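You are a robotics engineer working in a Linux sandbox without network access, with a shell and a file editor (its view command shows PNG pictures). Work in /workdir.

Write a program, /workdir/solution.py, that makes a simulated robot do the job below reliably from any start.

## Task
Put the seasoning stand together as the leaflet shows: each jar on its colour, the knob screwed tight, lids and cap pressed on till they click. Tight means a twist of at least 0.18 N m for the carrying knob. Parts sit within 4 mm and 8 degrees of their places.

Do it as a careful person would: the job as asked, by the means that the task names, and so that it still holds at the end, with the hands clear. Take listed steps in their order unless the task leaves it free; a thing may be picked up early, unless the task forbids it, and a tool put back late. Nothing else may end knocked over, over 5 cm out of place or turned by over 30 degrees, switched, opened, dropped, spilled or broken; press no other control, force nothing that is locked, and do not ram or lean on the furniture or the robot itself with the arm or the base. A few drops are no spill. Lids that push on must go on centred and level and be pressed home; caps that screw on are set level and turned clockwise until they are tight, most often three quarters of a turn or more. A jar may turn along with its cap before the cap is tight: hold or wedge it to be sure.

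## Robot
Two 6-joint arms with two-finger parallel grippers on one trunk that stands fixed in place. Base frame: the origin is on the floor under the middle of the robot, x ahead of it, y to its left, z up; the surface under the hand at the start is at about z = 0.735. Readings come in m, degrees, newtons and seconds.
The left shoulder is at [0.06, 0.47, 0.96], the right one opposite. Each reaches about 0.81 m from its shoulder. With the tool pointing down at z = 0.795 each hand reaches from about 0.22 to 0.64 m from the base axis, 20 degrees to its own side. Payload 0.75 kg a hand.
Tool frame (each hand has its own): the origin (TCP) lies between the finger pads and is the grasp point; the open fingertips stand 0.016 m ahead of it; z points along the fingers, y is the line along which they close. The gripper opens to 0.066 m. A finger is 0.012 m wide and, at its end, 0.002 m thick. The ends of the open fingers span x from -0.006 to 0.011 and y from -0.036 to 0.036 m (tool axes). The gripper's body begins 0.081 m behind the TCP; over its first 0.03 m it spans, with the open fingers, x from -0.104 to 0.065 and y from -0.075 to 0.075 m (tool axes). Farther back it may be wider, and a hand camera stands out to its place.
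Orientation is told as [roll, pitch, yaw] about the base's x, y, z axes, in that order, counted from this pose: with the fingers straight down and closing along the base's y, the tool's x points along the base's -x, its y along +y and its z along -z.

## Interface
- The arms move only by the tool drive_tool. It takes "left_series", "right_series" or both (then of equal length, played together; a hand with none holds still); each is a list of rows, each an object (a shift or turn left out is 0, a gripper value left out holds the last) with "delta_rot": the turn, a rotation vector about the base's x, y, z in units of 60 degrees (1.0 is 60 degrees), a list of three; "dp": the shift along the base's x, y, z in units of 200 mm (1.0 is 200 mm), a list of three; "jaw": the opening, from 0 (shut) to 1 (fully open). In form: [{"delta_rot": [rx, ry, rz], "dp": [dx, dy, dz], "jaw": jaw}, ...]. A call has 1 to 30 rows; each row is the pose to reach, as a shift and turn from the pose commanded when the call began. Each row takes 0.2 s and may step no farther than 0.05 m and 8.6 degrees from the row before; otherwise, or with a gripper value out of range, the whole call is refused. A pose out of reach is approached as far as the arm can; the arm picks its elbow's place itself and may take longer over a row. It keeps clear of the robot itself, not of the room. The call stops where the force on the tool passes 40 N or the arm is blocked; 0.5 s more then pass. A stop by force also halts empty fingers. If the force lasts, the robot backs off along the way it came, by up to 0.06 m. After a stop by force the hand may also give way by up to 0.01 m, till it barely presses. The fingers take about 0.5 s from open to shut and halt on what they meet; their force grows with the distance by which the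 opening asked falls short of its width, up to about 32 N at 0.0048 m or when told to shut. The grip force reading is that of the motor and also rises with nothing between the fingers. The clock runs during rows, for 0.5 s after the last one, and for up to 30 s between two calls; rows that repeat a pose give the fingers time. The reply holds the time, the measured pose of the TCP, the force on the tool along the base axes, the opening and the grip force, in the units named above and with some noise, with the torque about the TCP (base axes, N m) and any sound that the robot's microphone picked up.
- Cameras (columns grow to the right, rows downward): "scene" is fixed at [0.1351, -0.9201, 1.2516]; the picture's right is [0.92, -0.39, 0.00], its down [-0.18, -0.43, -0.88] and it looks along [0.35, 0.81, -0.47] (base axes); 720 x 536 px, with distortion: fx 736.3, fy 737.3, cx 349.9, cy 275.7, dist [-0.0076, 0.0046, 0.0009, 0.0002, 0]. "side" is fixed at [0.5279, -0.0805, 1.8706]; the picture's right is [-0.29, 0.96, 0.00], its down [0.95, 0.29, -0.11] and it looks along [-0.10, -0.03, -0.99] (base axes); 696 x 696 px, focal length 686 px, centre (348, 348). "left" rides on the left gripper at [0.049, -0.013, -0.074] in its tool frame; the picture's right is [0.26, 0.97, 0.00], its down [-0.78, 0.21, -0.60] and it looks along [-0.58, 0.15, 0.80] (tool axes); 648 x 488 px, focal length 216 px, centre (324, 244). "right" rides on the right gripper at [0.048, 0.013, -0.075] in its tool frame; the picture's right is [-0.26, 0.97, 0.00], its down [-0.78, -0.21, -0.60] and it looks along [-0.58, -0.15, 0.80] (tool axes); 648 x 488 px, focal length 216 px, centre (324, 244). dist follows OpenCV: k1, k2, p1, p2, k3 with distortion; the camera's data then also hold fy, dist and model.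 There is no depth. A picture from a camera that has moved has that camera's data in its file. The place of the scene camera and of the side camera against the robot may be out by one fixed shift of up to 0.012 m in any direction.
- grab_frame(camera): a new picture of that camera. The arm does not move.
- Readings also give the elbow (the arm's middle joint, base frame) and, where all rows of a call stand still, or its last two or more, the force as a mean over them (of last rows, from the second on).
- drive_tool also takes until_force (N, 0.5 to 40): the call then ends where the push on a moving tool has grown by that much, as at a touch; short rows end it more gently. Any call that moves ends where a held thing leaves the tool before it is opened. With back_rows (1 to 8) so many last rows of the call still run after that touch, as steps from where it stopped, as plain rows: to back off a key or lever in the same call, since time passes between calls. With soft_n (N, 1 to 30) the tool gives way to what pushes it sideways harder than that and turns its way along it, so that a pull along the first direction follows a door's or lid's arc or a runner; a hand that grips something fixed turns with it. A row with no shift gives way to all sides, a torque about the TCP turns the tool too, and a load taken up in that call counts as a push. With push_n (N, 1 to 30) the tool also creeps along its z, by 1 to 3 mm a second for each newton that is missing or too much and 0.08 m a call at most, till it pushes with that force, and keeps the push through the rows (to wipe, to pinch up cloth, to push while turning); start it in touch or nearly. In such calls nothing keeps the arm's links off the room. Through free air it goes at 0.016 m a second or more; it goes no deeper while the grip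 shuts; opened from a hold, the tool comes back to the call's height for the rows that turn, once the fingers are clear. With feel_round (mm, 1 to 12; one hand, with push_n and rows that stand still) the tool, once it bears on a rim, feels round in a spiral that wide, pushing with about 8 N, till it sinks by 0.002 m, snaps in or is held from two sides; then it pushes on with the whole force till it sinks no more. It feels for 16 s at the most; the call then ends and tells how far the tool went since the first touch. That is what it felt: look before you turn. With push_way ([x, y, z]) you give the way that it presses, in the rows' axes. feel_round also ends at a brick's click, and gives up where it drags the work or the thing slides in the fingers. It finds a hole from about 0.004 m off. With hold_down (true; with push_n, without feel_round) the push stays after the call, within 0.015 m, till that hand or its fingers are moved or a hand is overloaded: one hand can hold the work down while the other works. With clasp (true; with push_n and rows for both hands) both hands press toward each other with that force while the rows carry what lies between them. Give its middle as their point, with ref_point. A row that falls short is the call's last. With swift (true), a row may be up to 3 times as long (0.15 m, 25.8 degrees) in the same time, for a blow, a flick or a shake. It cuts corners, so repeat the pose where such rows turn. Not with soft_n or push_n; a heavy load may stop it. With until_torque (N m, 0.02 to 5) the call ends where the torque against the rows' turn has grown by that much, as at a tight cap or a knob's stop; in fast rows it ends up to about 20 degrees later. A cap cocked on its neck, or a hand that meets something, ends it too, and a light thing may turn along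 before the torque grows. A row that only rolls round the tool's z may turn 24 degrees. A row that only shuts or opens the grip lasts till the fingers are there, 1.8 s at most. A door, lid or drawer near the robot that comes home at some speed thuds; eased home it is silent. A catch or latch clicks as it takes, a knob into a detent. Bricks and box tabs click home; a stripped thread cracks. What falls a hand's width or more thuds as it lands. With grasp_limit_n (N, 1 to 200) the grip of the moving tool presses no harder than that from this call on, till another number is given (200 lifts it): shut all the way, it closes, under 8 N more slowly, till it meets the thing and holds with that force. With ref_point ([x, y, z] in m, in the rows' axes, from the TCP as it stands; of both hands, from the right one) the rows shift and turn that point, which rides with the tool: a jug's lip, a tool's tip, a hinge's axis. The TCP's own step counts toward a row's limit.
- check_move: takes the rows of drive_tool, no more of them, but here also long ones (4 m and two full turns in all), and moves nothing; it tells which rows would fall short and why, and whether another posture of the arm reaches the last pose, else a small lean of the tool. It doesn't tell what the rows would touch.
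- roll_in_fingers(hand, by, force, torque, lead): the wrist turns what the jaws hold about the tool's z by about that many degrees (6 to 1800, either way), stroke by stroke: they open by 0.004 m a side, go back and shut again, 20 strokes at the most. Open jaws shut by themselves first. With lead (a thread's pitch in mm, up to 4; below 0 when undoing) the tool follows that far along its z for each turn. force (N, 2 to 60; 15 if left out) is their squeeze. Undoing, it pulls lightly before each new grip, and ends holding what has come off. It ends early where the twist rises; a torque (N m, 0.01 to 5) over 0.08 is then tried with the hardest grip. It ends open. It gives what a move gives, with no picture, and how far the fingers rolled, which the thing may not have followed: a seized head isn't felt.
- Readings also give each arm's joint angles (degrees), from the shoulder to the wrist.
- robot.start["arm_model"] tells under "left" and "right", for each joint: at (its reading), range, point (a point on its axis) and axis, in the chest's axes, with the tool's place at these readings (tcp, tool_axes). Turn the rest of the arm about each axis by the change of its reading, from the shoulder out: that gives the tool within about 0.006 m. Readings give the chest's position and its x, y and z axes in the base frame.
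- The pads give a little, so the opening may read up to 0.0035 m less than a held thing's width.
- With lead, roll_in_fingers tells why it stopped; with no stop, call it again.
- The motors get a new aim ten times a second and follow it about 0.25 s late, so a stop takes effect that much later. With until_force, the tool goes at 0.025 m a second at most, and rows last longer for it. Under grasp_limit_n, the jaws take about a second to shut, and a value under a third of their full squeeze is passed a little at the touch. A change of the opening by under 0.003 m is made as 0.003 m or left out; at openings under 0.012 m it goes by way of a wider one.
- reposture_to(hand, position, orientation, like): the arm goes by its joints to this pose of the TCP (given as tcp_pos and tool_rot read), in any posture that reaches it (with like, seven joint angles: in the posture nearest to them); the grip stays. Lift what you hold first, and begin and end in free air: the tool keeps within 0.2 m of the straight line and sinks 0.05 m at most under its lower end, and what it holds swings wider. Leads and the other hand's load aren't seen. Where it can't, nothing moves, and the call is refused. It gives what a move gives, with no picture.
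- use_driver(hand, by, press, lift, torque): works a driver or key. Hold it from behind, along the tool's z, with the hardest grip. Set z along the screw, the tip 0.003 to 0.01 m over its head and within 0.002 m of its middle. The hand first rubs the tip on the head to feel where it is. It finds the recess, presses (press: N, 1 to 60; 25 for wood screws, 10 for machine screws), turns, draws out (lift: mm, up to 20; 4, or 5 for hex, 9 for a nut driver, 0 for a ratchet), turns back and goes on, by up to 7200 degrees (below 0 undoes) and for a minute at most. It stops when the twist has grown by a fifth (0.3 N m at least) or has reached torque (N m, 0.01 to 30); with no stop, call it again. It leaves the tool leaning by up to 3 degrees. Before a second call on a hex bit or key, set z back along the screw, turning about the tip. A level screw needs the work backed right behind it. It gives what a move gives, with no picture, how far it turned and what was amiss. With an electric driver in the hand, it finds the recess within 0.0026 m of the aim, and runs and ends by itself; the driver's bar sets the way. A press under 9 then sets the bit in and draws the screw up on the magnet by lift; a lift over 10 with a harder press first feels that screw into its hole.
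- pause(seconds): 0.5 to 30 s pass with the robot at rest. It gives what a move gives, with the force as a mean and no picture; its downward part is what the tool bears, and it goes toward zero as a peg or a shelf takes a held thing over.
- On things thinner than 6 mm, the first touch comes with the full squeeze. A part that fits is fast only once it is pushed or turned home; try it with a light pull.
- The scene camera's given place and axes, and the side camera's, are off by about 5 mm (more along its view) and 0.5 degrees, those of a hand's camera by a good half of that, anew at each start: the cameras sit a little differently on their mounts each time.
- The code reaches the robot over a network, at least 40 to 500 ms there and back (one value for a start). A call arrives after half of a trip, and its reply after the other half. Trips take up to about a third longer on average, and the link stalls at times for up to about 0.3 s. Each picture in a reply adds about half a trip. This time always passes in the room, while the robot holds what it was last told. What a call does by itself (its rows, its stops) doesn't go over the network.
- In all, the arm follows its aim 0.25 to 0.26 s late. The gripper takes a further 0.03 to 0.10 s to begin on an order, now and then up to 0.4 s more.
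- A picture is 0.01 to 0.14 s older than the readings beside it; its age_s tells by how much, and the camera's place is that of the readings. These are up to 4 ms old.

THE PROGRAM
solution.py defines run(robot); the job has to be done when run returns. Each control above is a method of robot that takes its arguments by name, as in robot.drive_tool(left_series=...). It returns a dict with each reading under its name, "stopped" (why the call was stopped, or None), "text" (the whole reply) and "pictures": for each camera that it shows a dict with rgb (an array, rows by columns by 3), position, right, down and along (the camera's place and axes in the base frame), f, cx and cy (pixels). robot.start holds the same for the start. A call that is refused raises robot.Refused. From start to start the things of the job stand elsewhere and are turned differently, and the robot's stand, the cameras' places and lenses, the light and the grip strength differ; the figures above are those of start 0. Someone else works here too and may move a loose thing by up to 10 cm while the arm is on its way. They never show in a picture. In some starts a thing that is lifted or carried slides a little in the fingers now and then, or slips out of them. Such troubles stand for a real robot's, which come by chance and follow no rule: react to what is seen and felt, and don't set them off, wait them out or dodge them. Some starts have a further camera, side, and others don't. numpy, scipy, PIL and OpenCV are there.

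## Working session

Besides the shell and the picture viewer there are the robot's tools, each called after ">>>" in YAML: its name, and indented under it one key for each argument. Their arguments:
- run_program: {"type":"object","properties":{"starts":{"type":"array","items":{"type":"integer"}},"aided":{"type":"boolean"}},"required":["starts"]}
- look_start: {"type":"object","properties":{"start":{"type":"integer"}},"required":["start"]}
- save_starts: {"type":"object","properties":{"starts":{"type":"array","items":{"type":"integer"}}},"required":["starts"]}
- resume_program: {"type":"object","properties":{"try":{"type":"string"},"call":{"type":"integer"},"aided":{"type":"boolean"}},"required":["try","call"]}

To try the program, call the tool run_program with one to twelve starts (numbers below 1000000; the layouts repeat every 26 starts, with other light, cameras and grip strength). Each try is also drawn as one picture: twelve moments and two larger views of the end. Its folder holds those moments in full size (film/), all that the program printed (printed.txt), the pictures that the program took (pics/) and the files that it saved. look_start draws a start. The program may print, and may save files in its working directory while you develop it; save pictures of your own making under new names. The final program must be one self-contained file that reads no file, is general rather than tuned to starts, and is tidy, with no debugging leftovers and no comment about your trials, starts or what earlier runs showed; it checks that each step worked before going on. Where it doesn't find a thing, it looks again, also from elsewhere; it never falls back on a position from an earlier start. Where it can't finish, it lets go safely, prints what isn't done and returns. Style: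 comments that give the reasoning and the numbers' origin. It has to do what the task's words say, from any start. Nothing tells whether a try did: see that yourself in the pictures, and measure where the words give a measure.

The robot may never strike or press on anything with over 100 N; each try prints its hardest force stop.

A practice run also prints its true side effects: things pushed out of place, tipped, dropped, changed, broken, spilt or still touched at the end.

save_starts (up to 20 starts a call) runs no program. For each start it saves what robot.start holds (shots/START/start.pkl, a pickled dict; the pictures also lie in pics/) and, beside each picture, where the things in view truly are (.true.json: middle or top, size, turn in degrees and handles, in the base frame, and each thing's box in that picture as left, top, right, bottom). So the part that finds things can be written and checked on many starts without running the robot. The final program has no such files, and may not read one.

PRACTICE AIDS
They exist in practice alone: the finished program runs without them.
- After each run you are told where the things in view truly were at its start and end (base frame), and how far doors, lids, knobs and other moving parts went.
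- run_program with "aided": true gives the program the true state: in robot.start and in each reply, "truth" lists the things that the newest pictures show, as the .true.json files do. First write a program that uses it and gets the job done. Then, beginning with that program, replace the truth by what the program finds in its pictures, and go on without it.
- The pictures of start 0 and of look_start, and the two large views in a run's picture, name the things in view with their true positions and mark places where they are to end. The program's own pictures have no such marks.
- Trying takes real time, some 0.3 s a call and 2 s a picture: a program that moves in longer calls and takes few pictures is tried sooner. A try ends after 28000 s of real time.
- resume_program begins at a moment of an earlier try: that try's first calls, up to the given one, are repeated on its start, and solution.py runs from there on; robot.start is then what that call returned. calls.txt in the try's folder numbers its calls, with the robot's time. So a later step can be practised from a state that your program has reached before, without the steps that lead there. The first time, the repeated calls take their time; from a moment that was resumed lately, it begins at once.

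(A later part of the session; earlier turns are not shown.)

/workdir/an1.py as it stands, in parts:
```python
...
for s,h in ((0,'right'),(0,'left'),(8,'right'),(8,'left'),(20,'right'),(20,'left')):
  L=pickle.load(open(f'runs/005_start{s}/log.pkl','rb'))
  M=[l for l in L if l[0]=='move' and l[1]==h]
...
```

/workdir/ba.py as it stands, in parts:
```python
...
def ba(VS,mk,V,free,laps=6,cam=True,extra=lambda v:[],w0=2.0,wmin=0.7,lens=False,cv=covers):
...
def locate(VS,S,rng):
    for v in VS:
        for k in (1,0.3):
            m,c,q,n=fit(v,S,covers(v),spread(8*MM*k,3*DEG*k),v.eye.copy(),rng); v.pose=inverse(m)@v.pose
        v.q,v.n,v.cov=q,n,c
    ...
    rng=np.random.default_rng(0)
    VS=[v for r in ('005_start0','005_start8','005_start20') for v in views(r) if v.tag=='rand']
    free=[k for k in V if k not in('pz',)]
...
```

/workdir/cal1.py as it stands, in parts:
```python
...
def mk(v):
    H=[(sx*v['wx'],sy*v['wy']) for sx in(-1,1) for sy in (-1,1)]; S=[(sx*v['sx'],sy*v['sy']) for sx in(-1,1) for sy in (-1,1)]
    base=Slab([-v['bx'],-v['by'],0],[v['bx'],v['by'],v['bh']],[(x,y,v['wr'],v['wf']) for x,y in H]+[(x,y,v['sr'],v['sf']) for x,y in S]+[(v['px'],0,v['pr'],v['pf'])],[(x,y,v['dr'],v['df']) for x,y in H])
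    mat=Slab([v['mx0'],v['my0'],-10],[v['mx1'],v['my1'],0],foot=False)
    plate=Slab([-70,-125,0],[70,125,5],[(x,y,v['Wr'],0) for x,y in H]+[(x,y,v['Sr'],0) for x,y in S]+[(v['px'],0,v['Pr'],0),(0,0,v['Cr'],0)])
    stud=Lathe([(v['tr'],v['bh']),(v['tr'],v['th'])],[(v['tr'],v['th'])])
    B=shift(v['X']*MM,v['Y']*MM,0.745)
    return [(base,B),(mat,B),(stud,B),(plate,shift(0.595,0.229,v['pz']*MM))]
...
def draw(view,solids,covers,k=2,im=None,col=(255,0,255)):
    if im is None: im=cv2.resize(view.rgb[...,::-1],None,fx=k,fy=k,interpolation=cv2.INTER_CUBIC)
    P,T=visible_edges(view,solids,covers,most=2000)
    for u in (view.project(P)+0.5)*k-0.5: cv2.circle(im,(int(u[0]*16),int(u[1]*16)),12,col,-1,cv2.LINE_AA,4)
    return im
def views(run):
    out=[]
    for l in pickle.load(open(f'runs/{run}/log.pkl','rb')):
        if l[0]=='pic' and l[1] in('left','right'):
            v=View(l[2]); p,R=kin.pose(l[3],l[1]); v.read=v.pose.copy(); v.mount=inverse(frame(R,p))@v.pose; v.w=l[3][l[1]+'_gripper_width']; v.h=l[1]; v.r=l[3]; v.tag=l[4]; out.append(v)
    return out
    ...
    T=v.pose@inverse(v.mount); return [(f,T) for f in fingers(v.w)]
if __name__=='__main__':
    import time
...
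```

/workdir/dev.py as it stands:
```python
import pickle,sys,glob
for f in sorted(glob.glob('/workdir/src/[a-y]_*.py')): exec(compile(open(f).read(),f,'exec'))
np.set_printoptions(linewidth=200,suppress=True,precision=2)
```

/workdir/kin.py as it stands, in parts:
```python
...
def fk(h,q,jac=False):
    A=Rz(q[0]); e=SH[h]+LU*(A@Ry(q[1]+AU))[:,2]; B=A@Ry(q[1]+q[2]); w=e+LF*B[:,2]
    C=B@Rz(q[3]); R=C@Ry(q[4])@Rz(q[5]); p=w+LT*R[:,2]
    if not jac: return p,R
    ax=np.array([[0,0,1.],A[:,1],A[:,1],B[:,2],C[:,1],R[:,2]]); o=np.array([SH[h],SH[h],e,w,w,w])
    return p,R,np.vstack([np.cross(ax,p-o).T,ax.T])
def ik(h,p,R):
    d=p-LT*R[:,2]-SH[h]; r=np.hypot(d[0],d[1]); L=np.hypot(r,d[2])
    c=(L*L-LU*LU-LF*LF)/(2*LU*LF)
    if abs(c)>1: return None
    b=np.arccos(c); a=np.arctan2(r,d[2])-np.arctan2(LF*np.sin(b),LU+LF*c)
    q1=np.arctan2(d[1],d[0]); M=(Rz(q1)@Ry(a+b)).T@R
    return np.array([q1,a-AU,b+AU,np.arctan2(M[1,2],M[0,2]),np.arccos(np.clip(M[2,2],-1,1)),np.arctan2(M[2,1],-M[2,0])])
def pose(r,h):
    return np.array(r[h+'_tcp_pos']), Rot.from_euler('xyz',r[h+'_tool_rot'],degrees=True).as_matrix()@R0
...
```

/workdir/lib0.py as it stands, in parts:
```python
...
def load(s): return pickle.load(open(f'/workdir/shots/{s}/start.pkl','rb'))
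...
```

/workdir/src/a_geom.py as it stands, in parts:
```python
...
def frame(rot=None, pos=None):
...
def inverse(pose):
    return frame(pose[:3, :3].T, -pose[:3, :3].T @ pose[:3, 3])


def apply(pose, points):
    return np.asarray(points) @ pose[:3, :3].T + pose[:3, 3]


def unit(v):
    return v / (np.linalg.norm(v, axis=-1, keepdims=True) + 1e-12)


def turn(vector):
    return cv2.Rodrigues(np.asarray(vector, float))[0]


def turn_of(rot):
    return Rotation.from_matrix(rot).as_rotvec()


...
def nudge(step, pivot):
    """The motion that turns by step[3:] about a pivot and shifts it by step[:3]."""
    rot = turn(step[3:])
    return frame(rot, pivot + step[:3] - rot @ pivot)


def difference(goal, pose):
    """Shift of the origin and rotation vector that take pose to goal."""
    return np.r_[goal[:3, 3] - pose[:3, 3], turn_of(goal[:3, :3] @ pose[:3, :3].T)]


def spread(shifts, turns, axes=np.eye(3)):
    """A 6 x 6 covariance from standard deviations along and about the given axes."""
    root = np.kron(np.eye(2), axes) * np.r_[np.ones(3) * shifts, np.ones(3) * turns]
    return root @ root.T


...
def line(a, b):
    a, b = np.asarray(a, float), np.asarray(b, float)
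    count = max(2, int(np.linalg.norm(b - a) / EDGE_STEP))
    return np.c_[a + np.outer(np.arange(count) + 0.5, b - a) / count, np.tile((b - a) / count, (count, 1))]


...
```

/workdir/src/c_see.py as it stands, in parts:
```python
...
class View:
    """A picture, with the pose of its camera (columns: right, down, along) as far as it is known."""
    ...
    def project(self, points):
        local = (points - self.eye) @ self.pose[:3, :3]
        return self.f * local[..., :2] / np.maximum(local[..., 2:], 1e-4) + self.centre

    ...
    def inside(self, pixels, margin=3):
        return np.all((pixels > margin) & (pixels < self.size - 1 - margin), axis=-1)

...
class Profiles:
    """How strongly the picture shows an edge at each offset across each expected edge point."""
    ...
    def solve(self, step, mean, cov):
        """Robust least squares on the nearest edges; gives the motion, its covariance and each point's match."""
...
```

View /workdir/v/a.png

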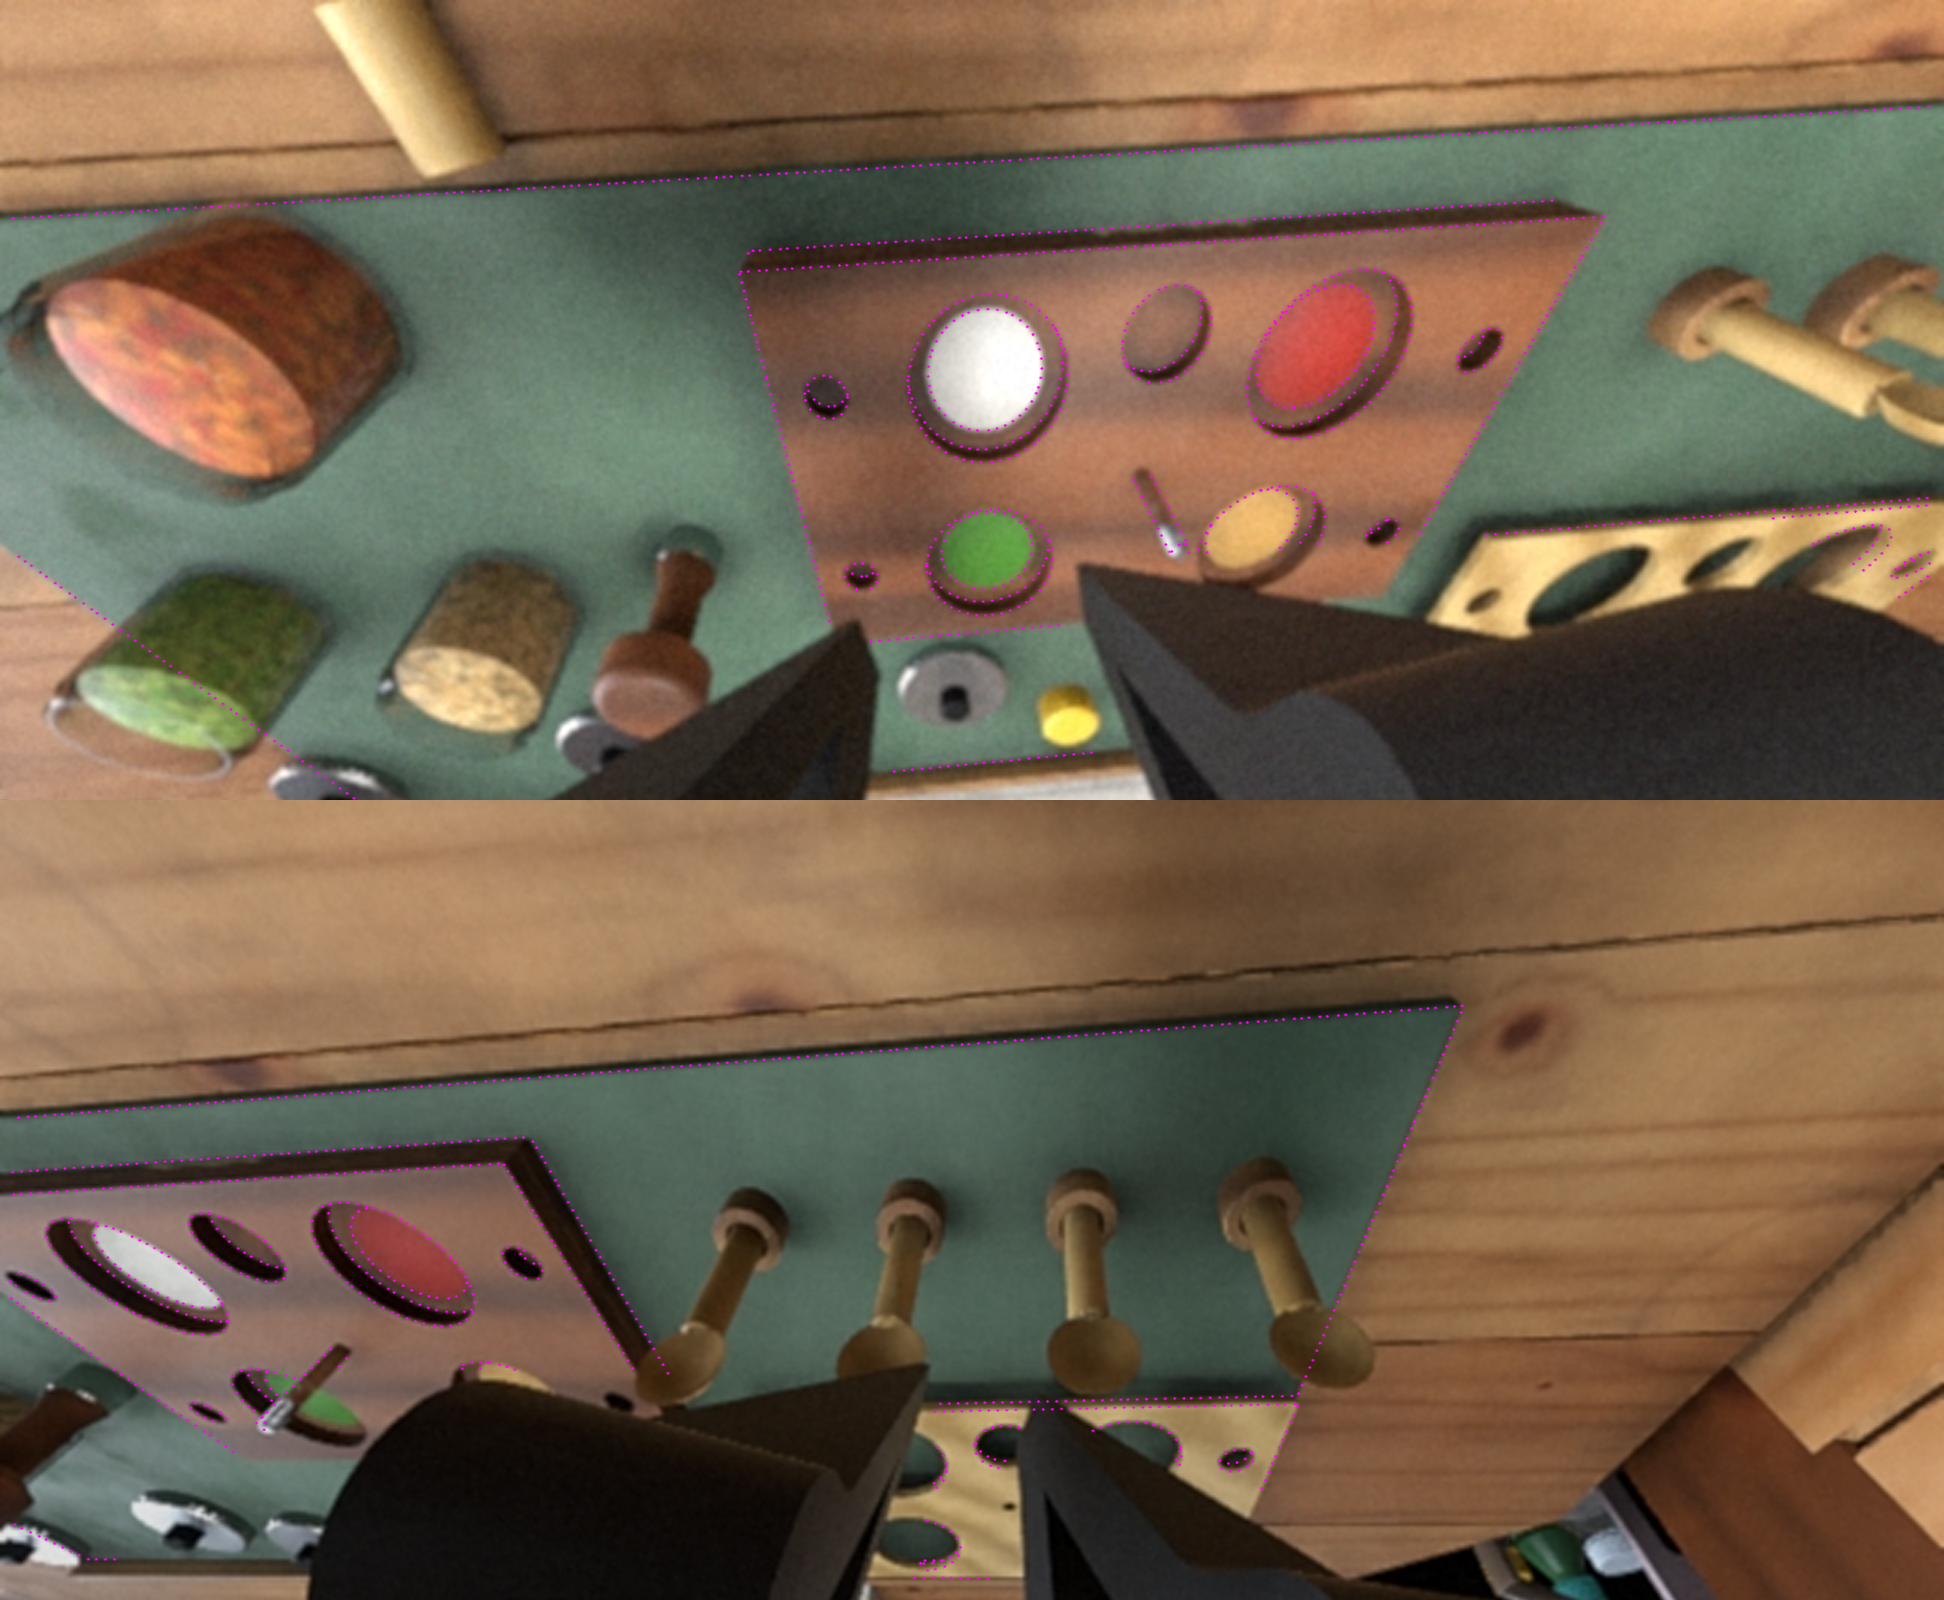

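```bash
cd /workdir; export OMP_NUM_THREADS=1 OPENBLAS_NUM_THREADS=1; cat > f1.py <<'E'
from cal1 import *
VS=[v for r in ('005_start0','005_start8','005_start20') for v in views(r) if v.tag=='rand']
for k in range(3):
  for h in('right','left'):
    m=[v.mount for v in VS[44*k:44*k+44] if v.h==h]; print(h,np.mean([x[:3,3] for x in m],0)/MM,np.mean([turn_of(x[:3,:3]) for x in m],0)/DEG, sorted(set(v.w for v in VS[44*k:44*k+44] if v.h==h)))
out=[]
for w in (0.066,0.033):
    a=np.mean([v.rgb for v in VS[44:88] if v.h=='right' and abs(v.w-w)<0.003],0)
    im=cv2.resize((255*(a[150:488,40:648,::-1]/255)**0.5).astype(np.uint8),None,fx=2.5,fy=2.5,interpolation=cv2.INTER_CUBIC)
    for x in range(50,648,50): cv2.line(im,(int((x-40+.5)*2.5),0),(int((x-40+.5)*2.5),900),(0,0,255),1); cv2.putText(im,str(x),(int((x-40)*2.5)+2,14),0,0.5,(0,0,0))
    for y in range(200,488,50): cv2.line(im,(0,int((y-150+.5)*2.5)),(1600,int((y-150+.5)*2.5)),(0,0,255),1); cv2.putText(im,str(y),(2,int((y-150)*2.5)-3),0,0.5,(0,255,255))
    out.append(im)
cv2.imwrite('v/a.png',np.vstack(out))
E
python3 f1.py; cat > ba3.py <<'E'
from ba import *
rng=np.random.default_rng(0)
V=pickle.load(open('V.pkl','rb'))
VS=[v for r in ('005_start0','005_start8','005_start20') for v in views(r) if v.tag=='rand']
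free=[k for k in V if k not in('pz',)]
locate(VS,mk(V),rng)
V=ba(VS,mk,V,free,laps=10,w0=1.5,wmin=0.8,lens=True)
pickle.dump(V,open('V2.pkl','wb'))
for k in range(3):
  for h in('left','right'): ba([v for v in VS[44*k:44*k+44] if v.h==h],mk,dict(V),[],laps=6,w0=1,wmin=0.8,lens=True)
E
python3 ba3.py
```

```text
right [ 48.53  13.52 -74.5 ] [-25.67 -33.39 100.89] [0.0, 0.0159, 0.017, 0.0326, 0.033, 0.0496, 0.05, 0.0656, 0.066]
left [ 49.43 -12.48 -74.14] [-31.12 -23.99  72.52] [0.0, 0.0166, 0.017, 0.0326, 0.033, 0.0496, 0.05, 0.0656, 0.066]
right [ 48.53  12.04 -74.51] [-25.65 -33.45 100.76] [0.0, 0.0169, 0.033, 0.0499, 0.0658, 0.066]
left [ 48.01 -13.49 -74.5 ] [-31.21 -24.06  72.4 ] [0.0, 0.0166, 0.0169, 0.0328, 0.033, 0.0497, 0.0499, 0.0658]
right [ 49.06  13.11 -74.77] [-25.66 -33.41 100.76] [0.0, 0.0165, 0.0168, 0.0171, 0.0325, 0.0328, 0.033, 0.0496, 0.0498, 0.0501, 0.0655, 0.0658, 0.0661]
left [ 49.04 -12.97 -74.7 ] [-31.19 -24.05  72.4 ] [0.0, 0.0168, 0.0171, 0.0325, 0.0328, 0.033, 0.0496, 0.0498, 0.0501, 0.0655, 0.0658, 0.0661]
[0.9  0.35] 132 lens 215.227689283933 [323.34 242.45] -0.024915693551042374
wx=34.95(0.01) wy=55.94(0.01) sx=34.94(0.01) sy=107.90(0.02) bx=69.89(0.01) by=124.90(0.02) bh=19.39(0.02) wr=25.67(0.01) wf=9.95(0.03) sr=6.67(0.01) sf=10.16(0.05) px=-45.94(0.01) pr=13.75(0.01) pf=10.05(0.06) dr=18.90(0.01) df=9.94(0.03) mx0=-86.76(0.02) mx1=195.08(0.05) my0=-416.85(0.18) my1=418.63(0.07) Wr=26.49(0.01) Sr=7.58(0.02) Pr=14.64(0.02) Cr=3.50(4.47) tr=2.91(0.01) th=67.13(0.07) X=482.25(0.02) Y=-55.61(0.04)
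[0.89 0.37] 22 lens 214.54849905312318 [323.45 241.71] -0.04164504337746486

[0.87 0.4 ] 22 lens 214.84958560893546 [323.13 241.76] -0.032451955423985844

[0.88 0.39] 22 lens 215.54109528487308 [323.53 242.67] 0.010991170025412986

[0.94 0.29] 22 lens 215.1675994026707 [323.05 242.53] -0.038006446101066675

[0.92 0.31] 22 lens 215.44438345299523 [323.5  242.72] -0.014132805422213136

[0.91 0.34] 22 lens 215.43632623726106 [323.34 242.58] -0.023474515776648584
```

View /workdir/v/a.png

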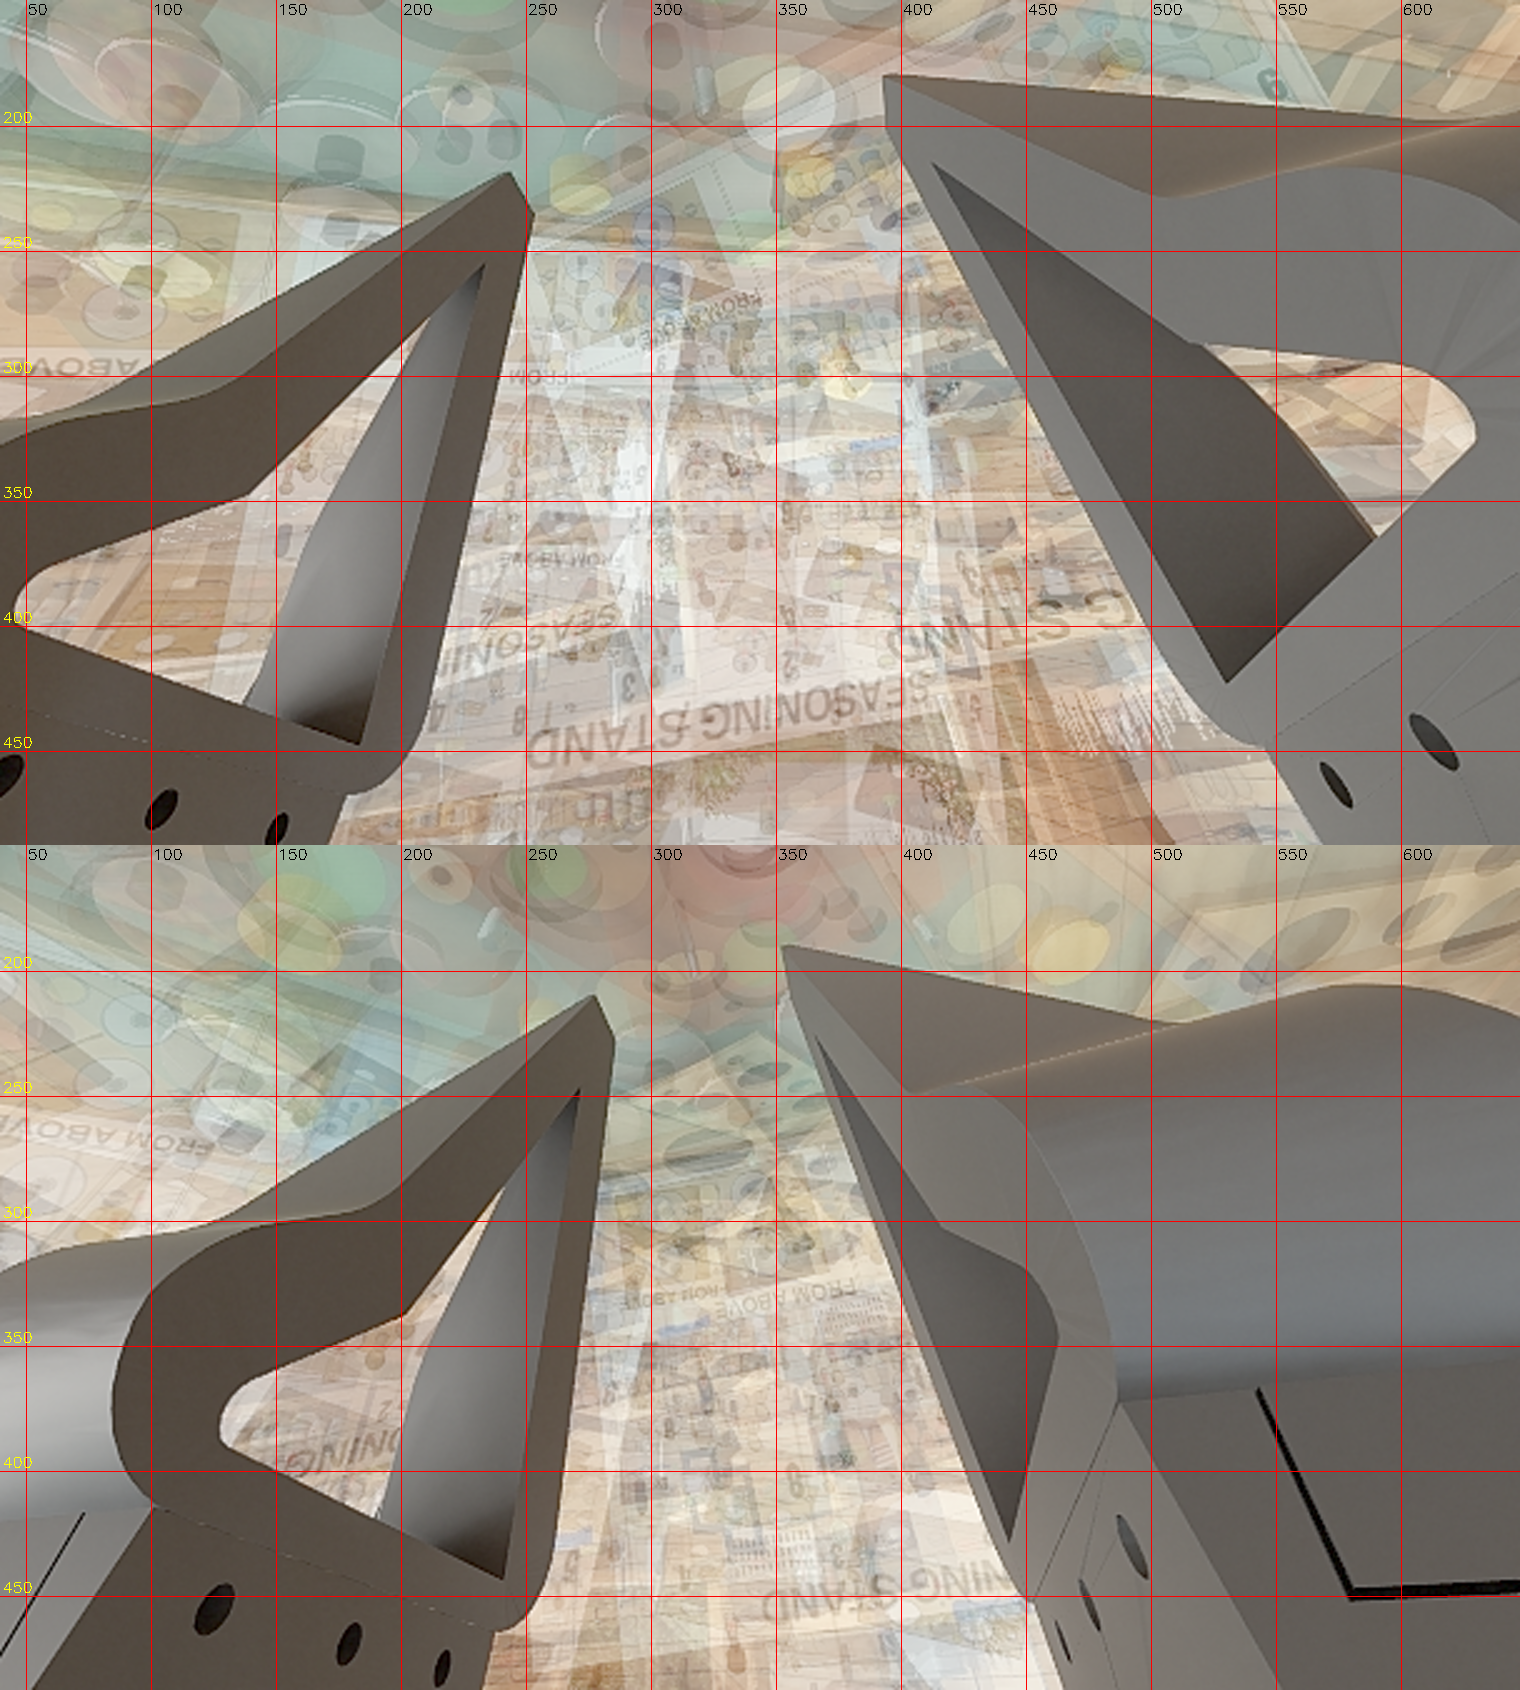

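```bash
cd /workdir; export OMP_NUM_THREADS=1 OPENBLAS_NUM_THREADS=1; cat > f2.py <<'E'
from cal1 import *
from scipy.optimize import least_squares
def px(x,y): return (40+x/2.5-0.3,150+(y%845)/2.5-0.3)
O={'tipn':[(510,172),(595,994),(884,74),(782,945)],'tipf':[(533,215),(615,1040),(886,126),None],'apex':[(485,263),(580,1087),(932,163),(817,1037)],
'farbot':[(360,745),(503,1580),(1227,682),(1009,1542)],'kink':[(250,495),(405,1313),(1190,343),(942,1228)],'h1':[(160,808),(350,1643),(1435,742),(1130,1547)],'h2':[(277,830),(442,1668),(1336,785),(1090,1605)],
'okink':[(222,392),(368,1205),(1155,196),(915,1094)],'farend':[(345,795),(495,1631),(1266,746),(1034,1604)],'nearend':[None,(152,1505),None,(1118,1402)],'far':[(428,700),(555,1540),(1185,692),(1000,1545)],
'outk':[None,(215,1221),(1440,121),(1190,1026)]}
M=frame(turn(np.radians([-25.65,-33.45,100.8])),[0.0485,0.013,-0.0745])
def res(x):
    T=nudge(np.r_[0,x[0],0,x[1:4]],M[:3,3])@M; out=list(x[1:4]*30)
    for i,(k,o) in enumerate(O.items()):
        p=x[4+3*i:7+3*i]
        for (s,w),u in zip(((-1,.033),(-1,.0165),(1,.033),(1,.0165)),o):
            if u is None: continue
            l=apply(inverse(T),[p[0],s*(w+p[1]),p[2]]); out+=list((216.4*l[:2]/l[2]+[323.5,243.5]-px(*u))*(0.1 if k in('far','outk','okink') else 1))
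    return out
r=least_squares(res,np.r_[np.zeros(4),np.tile([0,0,-0.02],len(O))],x_scale=0.01)
print(r.x[0]/MM,r.x[1:4]/DEG,np.std(r.fun))
for i,k in enumerate(O): print(k,r.x[4+3*i:7+3*i]/MM)
E
python3 f2.py
```

```text
0.6030435890560112 [-0.44 -0.   -0.43] 2.4131038386794654
tipn [ 9.86  0.69 12.46]
tipf [-0.28  0.82 12.83]
apex [ 3.21  2.39 -6.25]
farbot [-16.06   7.55 -60.91]
kink [ 12.23   6.05 -48.79]
h1 [ -0.74  10.69 -66.49]
h2 [-13.13  10.15 -66.69]
okink [ 21.04   5.74 -43.52]
farend [-17.43   8.08 -64.49]
nearend [ 21.63   7.32 -64.76]
far [-29.4    9.41 -56.86]
outk [ 19.45  26.85 -39.65]
```

```bash
cd /workdir; export OMP_NUM_THREADS=1 OPENBLAS_NUM_THREADS=1; cat >> f2.py <<'E'
T=M
for k,o in O.items():
  s=''
  for sg,(a,b) in ((-1,o[:2]),(1,o[2:])):
    if a is None or b is None: s+=' '*40; continue
    A=[];B=[]
    for w,u in ((.033,a),(.0165,b)):
        d=unit(M[:3,:3]@np.r_[(np.array(px(*u))-[323.5,243.5])/216.4,1]); P=np.eye(3)-np.outer(d,d); A.append(P); B.append(P@(M[:3,3]-[0,sg*w,0]))
    x,rs,_,_=np.linalg.lstsq(np.vstack(A),np.hstack(B)); s+=f'{x/MM} {np.sqrt(rs)/MM}   '
  print(k,s)
E
python3 f2.py | tail -12
```

```text
tipn [10.4  -1.41 10.37] [0.26]   [11.38 -1.14  9.96] [0.09]   
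tipf [ 1.14 -1.09  9.48] [0.14]                                           
apex [ 3.87 -3.4  -7.25] [0.03]   [ 3.73  0.79 -6.97] [0.39]   
farbot [-16.27  -9.09 -61.02] [0.01]   [-14.56   5.89 -61.18] [0.01]   
kink [ 11.44  -8.42 -48.38] [0.16]   [ 12.82   4.63 -49.15] [0.04]   
h1 [  2.27  -8.96 -67.68] [0.01]   [ -6.56  12.15 -64.99] [1.98]   
h2 [-10.53  -9.52 -67.57] [0.]   [-19.1   10.95 -65.55] [1.43]   
okink [ 18.36 -11.44 -41.17] [0.24]   [ 20.57   4.88 -42.6 ] [0.29]   
farend [-16.64  -8.91 -64.61] [0.05]   [-15.56   6.3  -64.82] [0.03]   
nearend                                                                                 
far [-23.23  -7.79 -56.17] [0.34]   [-25.85   6.63 -59.14] [0.24]   
outk                                         [ 18.65  26.45 -38.62] [0.5]   
```

```bash
cd /workdir; export OMP_NUM_THREADS=1 OPENBLAS_NUM_THREADS=1; cat > f3.py <<'E'
from cal1 import *
import kin,lib0
F=dict(tnx=10.9,tz=10,tfx=0.8,tfz=9.6,y0=0.0,k=0.103,fx=-23.5,ax=3.8,az=-7.1,bx=-15.4,bz=-61.1,kx=12.1,oy=1.0,ox=18.7,oy2=27,okx=19.5)
def flines(F,w):
    def P(x,z,d=0): return np.array([x,w/2/MM+F['y0']+F['k']*(10-z)+d,z])
    L=[(P(F['tnx'],F['tz']),P(F['tfx'],F['tfz']),10),(P(F['tfx'],F['tfz']),P(F['fx'],-54),50),(P(F['tnx'],F['tz'],F['oy']),np.array([F['ox'],w/2/MM+F['oy2'],-38.6]),40),
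       (P(F['ax'],F['az']),P(F['bx'],F['bz']),30),(P(F['ax'],F['az']),P(F['kx'],-48.8),30),(P(F['bx'],F['bz']),P(15,F['bz']),25),(P(F['tnx'],F['tz']),P(F['okx'],-42),20)]
    R=np.vstack([np.c_[a+np.outer((np.arange(n)+1)/(n+1),b-a),np.tile(b-a,(n,1))] for a,b,n in L])*MM
    return np.vstack([R,R*[1,-1,1,1,-1,1]])
class Wire:
    def __init__(s,r): s.r=r
    def edges(s,e): return s.r
    def blocks(s,p,e,k): return np.zeros(len(p),bool)
if __name__=='__main__':
    rng=np.random.default_rng(0); G=[]
    for s in sorted(int(x.split('/')[-1]) for x in glob.glob('shots/*')):
        d=lib0.load(s)
        for h in('left','right'):
            v=View(d['pictures'][h]); p,R=kin.pose(d,h); v.pose=inverse(frame(R,p))@v.pose; v.nom=v.pose.copy(); v.w=d[h+'_gripper_width']; v.h=h; v.s=s; g=[v]
            if s in(0,8,20):
                for u in views(f'005_start{s}'):
                    if u.h==h and u.tag=='rand' and u.w>0.03: u.pose=v.pose; g.append(u)
            G.append(g)
    for g in G:
        v=g[0]
        for k in (1,0.3):
            m,c,q,n=fit(v,[(Wire(flines(F,v.w)),np.eye(4))],[],spread(3*MM*k,0.4*DEG),v.eye.copy(),rng); v.pose=inverse(m)@v.pose
        v.q=q
    print(np.percentile([g[0].q for g in G],[0,10,50,90]))
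    free=list(F)
    for lap in range(14):
        N=np.eye(len(F))*0.1; b=np.zeros(len(F)); keep=[]; qq=[]
        for g in G:
            W=np.linalg.inv(spread(2.5*MM,0.3*DEG)); A=W.copy(); a=W@difference(g[0].pose,g[0].nom); Bm=0
            for v in g:
                v.pose=g[0].pose; E=flines(F,v.w); i=v.inside(v.project(E[:,:3])); pr=Profiles(v,E[i,:3],unit(E[i,3:]),v.eye,8)
                Jp=np.array([((flines({**F,k:F[k]+1e-4},v.w)-E)[i,:3]/1e-4*pr.rates[:,:3]).sum(1) for k in free]).T
                lk=pr.peaks*pr.strength*np.exp(-0.5*(pr.places/max(1,4*0.8**lap))**2); pk=lk.argmax(1); r=np.arange(len(pk)); w=lk[r,pk]; y=pr.places[r,pk]; qq.append((w.mean(),np.sqrt((w*y*y).sum()/w.sum())))
                A+=(pr.rates.T*w)@pr.rates; Bm=Bm+(pr.rates.T*w)@Jp; a+=pr.rates.T@(w*y); N+=(Jp.T*w)@Jp; b+=Jp.T@(w*y)
            Ai=np.linalg.inv(A); N-=Bm.T@Ai@Bm; b-=Bm.T@Ai@a; keep.append((g[0],Ai,Bm,a))
        x=np.linalg.solve(N,b)
        for k,d in zip(free,x): F[k]+=d
        for v,Ai,Bm,a in keep: v.pose=inverse(nudge(Ai@(a-Bm@x),v.eye))@v.pose
    print(np.mean(qq,0),{k:round(float(v),3) for k,v in F.items()})
    for h in('left','right'):
        D=np.array([difference(g[0].pose,g[0].nom) for g in G if g[0].h==h])/np.r_[[MM]*3,[DEG]*3]; print(h,D.mean(0),D.std(0),np.abs(D).max(0))
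        print('  nominal',np.mean([g[0].nom[:3,3] for g in G if g[0].h==h],0)/MM,np.std([g[0].nom[:3,3] for g in G if g[0].h==h],0)/MM,np.std([g[0].pose[:3,3] for g in G if g[0].h==h],0)/MM)
    cv2.imwrite('v/a.png',np.vstack([np.hstack([draw(G[i][0],[(Wire(flines(F,G[i][0].w)),np.eye(4))],[],1)[140:] for i in r]) for r in((2,3),(8,9))]))
E
python3 f3.py
```

```text
[0.51 0.77 0.81 0.86]
[0.88 0.34] {'tnx': 8.397, 'tz': 15.384, 'tfx': -1.518, 'tfz': 15.437, 'y0': 0.518, 'k': 0.102, 'fx': -26.488, 'ax': 2.23, 'az': -2.224, 'bx': -17.09, 'bz': -56.213, 'kx': 11.674, 'oy': 1.739, 'ox': 19.282, 'oy2': 26.1, 'okx': 20.024}
left [-0.24 -0.21  0.35 -0.04 -0.24  0.11] [2.33 2.09 2.97 0.17 0.16 0.26] [4.6  5.72 6.87 0.45 0.48 1.18]
  nominal [ 48.37 -12.69 -74.51] [0.6  0.57 0.19] [2.18 1.94 2.96]
right [ 0.24 -0.07 -0.35 -0.07 -0.25 -0.05] [2.78 1.81 3.57 0.18 0.18 0.17] [5.26 5.08 7.49 0.48 0.72 0.52]
  nominal [ 48.37  12.78 -74.4 ] [0.73 0.68 0.2 ] [2.53 1.77 3.51]
```

View /workdir/v/a.png

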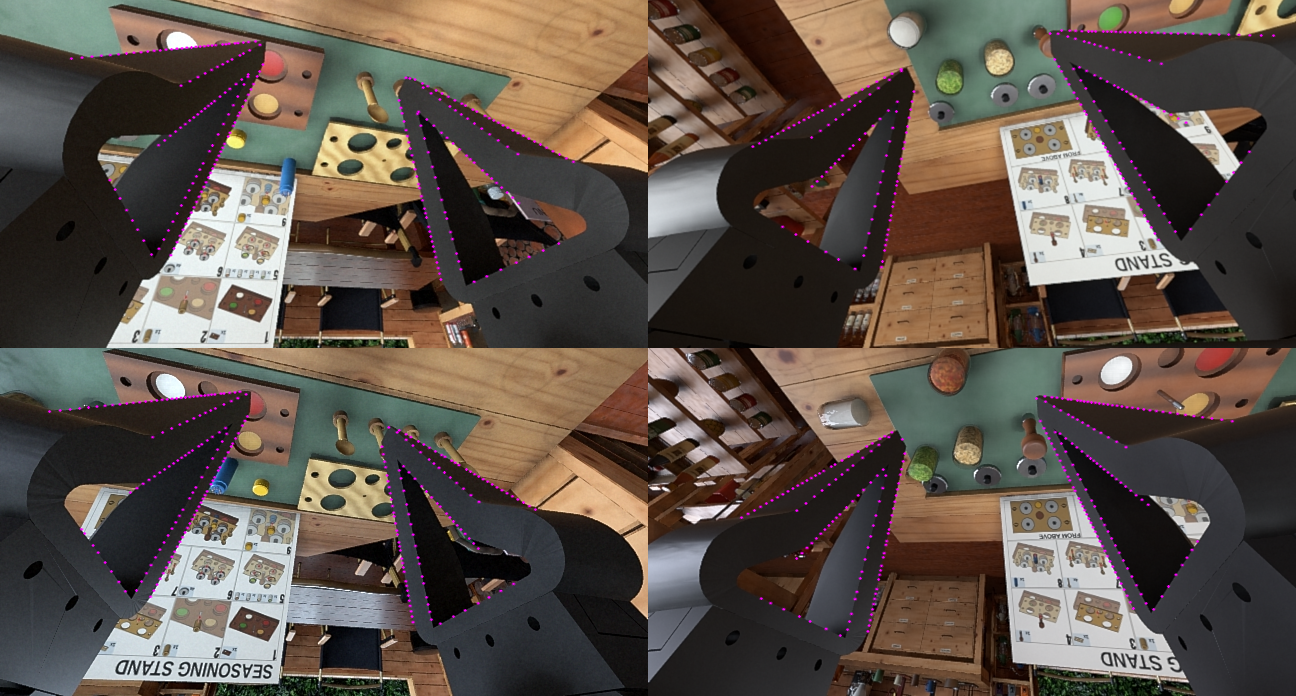

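```bash
cd /workdir; export OMP_NUM_THREADS=1 OPENBLAS_NUM_THREADS=1; cat > e1.py <<'E'
from ba import *
import f3,kin
F={'tnx': 8.397, 'tz': 15.384, 'tfx': -1.518, 'tfz': 15.437, 'y0': 0.518, 'k': 0.102, 'fx': -26.488, 'ax': 2.23, 'az': -2.224, 'bx': -17.09, 'bz': -56.213, 'kx': 11.674, 'oy': 1.739, 'ox': 19.282, 'oy2': 26.1, 'okx': 20.024}
rng=np.random.default_rng(0); V=pickle.load(open('V.pkl','rb')); D={}
for s in (0,8,20):
    VS=views(f'005_start{s}'); locate(VS,mk(V),rng)
    for h in('right','left'):
        U=[v for v in VS if v.h==h]; ms=[]
        for v in U:
            if v.w<0.06: continue
            keep=v.pose; v.pose=v.mount.copy()
            for k in (1,0.3):
                m,c,q,n=fit(v,[(f3.Wire(f3.flines(F,v.w)),np.eye(4))],[],spread(3*MM*k,0.2*DEG),v.eye.copy(),rng); v.pose=inverse(m)@v.pose
            ms.append(difference(v.pose,U[0].mount)); v.pose=keep
        ms=np.array(ms); print(s,h,'mount',np.median(ms,0)/np.r_[[MM]*3,[DEG]*3],ms.std(0)/np.r_[[MM]*3,[DEG]*3])
        M=nudge(np.median(ms,0),U[0].mount[:3,3])@U[0].mount
        D[s,h]=[(v.tag,kin.ik(h,*kin.pose(v.r,h)),v.pose@inverse(M),v.cov,v.r) for v in U]
pickle.dump(D,open('E.pkl','wb'))
E
python3 e1.py; cat > e2.py <<'E'
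from dev import *
import kin
D=pickle.load(open('E.pkl','rb')); SC=np.r_[[MM]*3,[DEG]*3]
for (s,h),L in D.items():
    X=[];Y=[];Z=[]
    for tag,q,T,cov,r in L:
        p,R,J=kin.fk(h,q,1); d=difference(T,frame(R,p)); X.append(q); Y.append(np.linalg.solve(J,d)); Z.append(d)
    X,Y,Z=map(np.array,(X,Y,Z)); print(s,h,'cart',Z[:22].mean(0)/SC,Z[:22].std(0)/SC,'\n   joint',Y[:22].mean(0)/DEG,Y[:22].std(0)/DEG)
    if (s,h)==(8,'right'): print(np.c_[X/DEG,Y/DEG,Z/SC].round(1))
E
python3 e2.py
```

```text
0 right mount [-1.51 -1.59  1.68  0.24 -0.22 -0.13] [0.03 0.07 0.04 0.03 0.03 0.03]
0 left mount [-1.82  0.41 -5.68 -0.08 -0.14 -0.18] [0.05 0.07 0.05 0.04 0.05 0.02]
8 right mount [-1.24  2.8   5.15 -0.03 -0.33  0.45] [0.04 0.05 0.1  0.04 0.04 0.03]
8 left mount [-1.49  5.23  0.66  0.35 -0.22  0.02] [0.04 0.08 0.04 0.05 0.04 0.03]
20 right mount [-0.68 -0.51  1.46 -0.01 -0.35 -0.14] [0.03 0.07 0.04 0.03 0.04 0.03]
20 left mount [-2.48  4.18  4.1  -0.15 -0.12  0.26] [0.03 0.04 0.03 0.02 0.03 0.02]
0 right cart [-1.13  5.66  0.84 -0.92 -2.12  1.32] [0.94 1.17 1.43 0.42 0.19 0.45] 
   joint [ 1.22 -0.06  0.09 -2.35 -1.05  0.46] [0.13 0.22 0.49 0.34 0.36 0.31]
0 left cart [-1.88 -6.02  0.33  0.32 -2.67 -1.81] [1.04 1.44 1.39 0.45 0.18 0.46] 
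   joint [-1.29 -0.68  1.37  2.21 -2.45 -0.07] [0.08 0.24 0.49 0.15 0.26 0.17]
8 right cart [ 2.25 -6.76 -2.01  0.03  3.1  -1.41] [1.21 1.69 1.31 0.54 0.17 0.45] 
   joint [-1.39  1.35 -2.4   2.33  3.4  -0.49] [0.13 0.71 1.41 0.32 0.81 0.33]
[[ 42.8  42.9  55.8 -18.5  64.2  49.1  -1.4   1.3  -2.4   2.6   3.   -0.9   2.9  -8.4  -4.    0.2   3.   -1.9]
 [ 44.4  21.2  88.7  -5.7  57.5  36.3  -1.7   0.8  -1.2   2.7   2.7  -0.9   2.   -7.6  -2.5  -0.    3.2  -2. ]
 [ 31.9  23.1  87.4  11.3  53.2 -18.4  -1.3   1.3  -2.1   2.2   3.5  -0.2   1.8  -3.9  -0.8   0.6   3.4  -1.3]
 [ 55.9  24.9  86.7 -16.3  53.1  58.2  -1.6   0.5  -0.7   2.5   2.2  -0.9   4.2 -10.3  -3.7  -0.7   2.7  -2.3]
 [ 37.   29.9  72.3   0.8  63.    6.5  -1.4   1.3  -2.2   2.3   3.4  -0.5   1.8  -5.7  -2.1   0.2   3.3  -1.3]
 [ 53.1  58.5  21.2   2.   98.9 -13.7  -1.3   2.6  -5.1   1.8   4.8  -0.3   2.7  -8.8  -0.1  -0.8   2.8  -0.6]
 [ 31.4  10.5 106.5  27.7  43.2 -54.5  -1.5   1.   -1.2   2.1   2.8  -0.3   2.   -3.2  -1.    0.9   3.1  -1. ]
 [ 31.3  10.4 108.9  20.1  37.  -43.3  -1.5   0.9  -1.1   2.5   2.5  -0.6   1.9  -4.1  -2.5   0.9   3.   -1.4]
 [ 49.2  46.8  41.4   2.   92.2 -38.3  -1.3   1.6  -3.    1.8   3.8  -0.2   2.5  -7.1   0.4  -0.6   2.9  -1. ]
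 [ 41.9  48.7  43.5 -15.4  71.7  57.5  -1.4   1.7  -3.2   2.6   3.5  -0.9   2.5  -7.7  -3.7   0.4   3.1  -1.6]
 [ 32.2  39.7  56.7  -4.7  76.   24.   -1.3   1.5  -2.6   2.3   3.2  -0.4   0.7  -5.4  -2.2   0.7   3.   -1.4]
 [ 35.8  40.7  57.7  -3.7  76.8  38.8  -1.3   1.4  -2.5   2.3   3.4  -0.3   0.8  -6.   -1.4   0.5   3.2  -1.6]
 [ 48.3  30.4  81.1  10.5  51.  -28.3  -1.5   0.7  -1.3   2.2   3.   -0.4   3.   -6.9  -1.4  -0.4   3.2  -1.4]
 [ 34.1  29.6  82.7  -2.4  47.8   6.8  -1.3   1.1  -1.9   2.6   3.1  -0.6   1.9  -6.2  -3.    0.5   3.1  -1.8]
 [ 43.6  22.5  92.4  -1.8  58.4  18.   -1.6   0.8  -1.3   2.4   2.9  -0.8   1.5  -7.1  -1.2  -0.1   3.2  -1.9]
 [ 40.8  62.1  22.9   0.8  92.7  -9.9  -1.2   3.8  -7.    2.    6.1  -0.2  -0.9  -7.7  -3.2  -0.4   3.5  -0.7]
 [ 45.5  55.4  36.5   7.6  75.8 -35.1  -1.3   2.   -3.9   2.    4.4  -0.    2.6  -6.9  -0.7  -0.3   3.1  -0.8]
 [ 43.6  30.3  81.3   7.2  60.9 -18.7  -1.4   0.9  -1.6   2.1   3.3  -0.3   1.7  -6.2  -0.2  -0.3   3.2  -1.5]
 [ 56.4  47.1  44.3  -3.9  69.2   8.9  -1.4   1.1  -2.1   2.4   3.3  -0.6   4.3  -8.5  -2.7  -0.7   3.1  -1.2]
 [ 45.   28.7  93.9   1.6  25.   -7.3  -1.5   0.7  -1.2   3.3   2.8  -1.4   4.7  -8.3  -4.2  -0.2   3.1  -2. ]
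 [ 31.   37.8  61.5   6.7  55.   -8.8  -1.2   1.4  -2.5   2.3   3.5  -0.1   1.9  -5.1  -2.8   0.8   3.2  -1. ]
 [ 49.7  50.8  45.9   0.1  74.1   3.1  -1.3   1.4  -2.7   2.    3.6  -0.2   3.   -7.5  -1.1  -0.5   3.   -1.3]
 [ 47.7  39.9  67.9  -1.4  58.8   7.7  -1.4   0.8  -1.4   2.2   2.9  -0.4   2.5  -8.1  -2.5  -0.4   3.1  -1.8]
 [ 48.4  38.8  69.1  -0.6  59.6   8.9  -1.4   0.9  -1.5   2.1   2.9  -0.4   2.7  -7.8  -2.3  -0.4   3.   -1.7]
 [ 49.4  37.9  69.7   0.3  60.8  10.   -1.4   0.8  -1.5   2.2   3.   -0.5   2.7  -7.8  -1.4  -0.4   3.1  -1.6]
 [ 49.5  37.6  70.4   0.3  60.7  10.2  -1.4   0.8  -1.5   2.3   3.   -0.4   2.6  -7.5  -1.4  -0.4   3.1  -1.7]
 [ 49.9  37.4  70.6   0.3  60.9  10.6  -1.4   0.8  -1.5   2.3   3.1  -0.5   2.6  -7.6  -1.3  -0.5   3.1  -1.6]
 [ 49.8  37.3  70.6   0.4  60.8  10.5  -1.4   0.8  -1.5   2.2   3.   -0.5   2.6  -7.5  -1.4  -0.5   3.1  -1.6]
 [ 49.3  37.3  70.4   0.1  59.8  10.1  -1.4   0.8  -1.5   2.3   3.   -0.6   2.9  -7.6  -1.7  -0.4   3.1  -1.6]
 [ 48.8  37.3  70.   -0.2  59.7   9.2  -1.4   0.8  -1.5   2.3   3.   -0.5   2.8  -7.7  -1.7  -0.4   3.1  -1.6]
 [ 48.3  37.8  69.5  -0.8  59.3   8.9  -1.4   0.8  -1.4   2.2   2.8  -0.4   2.8  -7.7  -2.2  -0.3   3.   -1.7]
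 [ 47.8  38.1  69.4  -1.3  58.4   8.5  -1.4   0.9  -1.7   2.3   3.1  -0.5   3.   -7.6  -2.1  -0.4   3.1  -1.7]
 [ 47.2  38.7  68.7  -1.9  58.1   7.5  -1.4   0.9  -1.7   2.3   3.1  -0.4   2.8  -7.6  -2.3  -0.3   3.1  -1.7]
 [ 46.8  39.   68.5  -2.3  57.5   7.3  -1.4   0.9  -1.7   2.3   3.1  -0.6   3.   -7.6  -2.   -0.3   3.   -1.7]
 [ 46.3  39.7  67.8  -3.   57.1   6.9  -1.4   1.   -1.9   2.3   3.2  -0.5   3.1  -7.6  -2.4  -0.3   3.1  -1.8]
 [ 45.8  40.1  67.4  -3.2  56.5   6.1  -1.4   1.   -1.8   2.3   3.2  -0.5   3.1  -7.8  -2.4  -0.3   3.1  -1.7]
 [ 45.5  40.5  66.8  -3.4  56.6   5.7  -1.4   1.   -1.9   2.2   3.1  -0.6   3.8  -7.9  -2.3  -0.3   2.9  -1.6]
 [ 45.5  40.7  66.6  -3.8  56.3   5.7  -1.4   1.   -2.    2.4   3.3  -0.6   3.2  -7.9  -2.4  -0.2   3.1  -1.8]
 [ 47.6  39.6  68.7  -1.5  57.9   7.8  -1.4   0.9  -1.7   2.3   3.1  -0.5   3.   -7.8  -2.1  -0.4   3.1  -1.7]
 [ 47.6  39.5  68.8  -1.4  58.    7.8  -1.4   0.9  -1.6   2.3   3.   -0.5   3.   -7.7  -2.   -0.3   3.   -1.7]]
8 left cart [ 4.52  4.53 -3.94  5.6  -0.63 -5.36] [2.23 1.81 2.46 0.53 0.9  0.73] 
   joint [-0.57  2.72 -4.44  3.9   5.12  4.  ] [0.23 0.63 1.3  0.42 0.74 0.61]
20 right cart [-2.1   5.25  0.89  1.03 -1.16 -0.2 ] [0.89 1.07 0.89 0.38 0.22 0.29] 
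   joint [ 0.63 -0.99  1.86 -0.26 -2.5   0.95] [0.1  0.81 1.59 0.31 0.84 0.31]
20 left cart [ 1.42  2.71 -0.17 -1.88  1.85  2.38] [1.36 1.09 1.27 0.37 0.35 0.34] 
   joint [ 1.16 -0.12  0.21 -2.67 -0.06 -0.58] [0.07 0.12 0.23 0.22 0.21 0.16]
```

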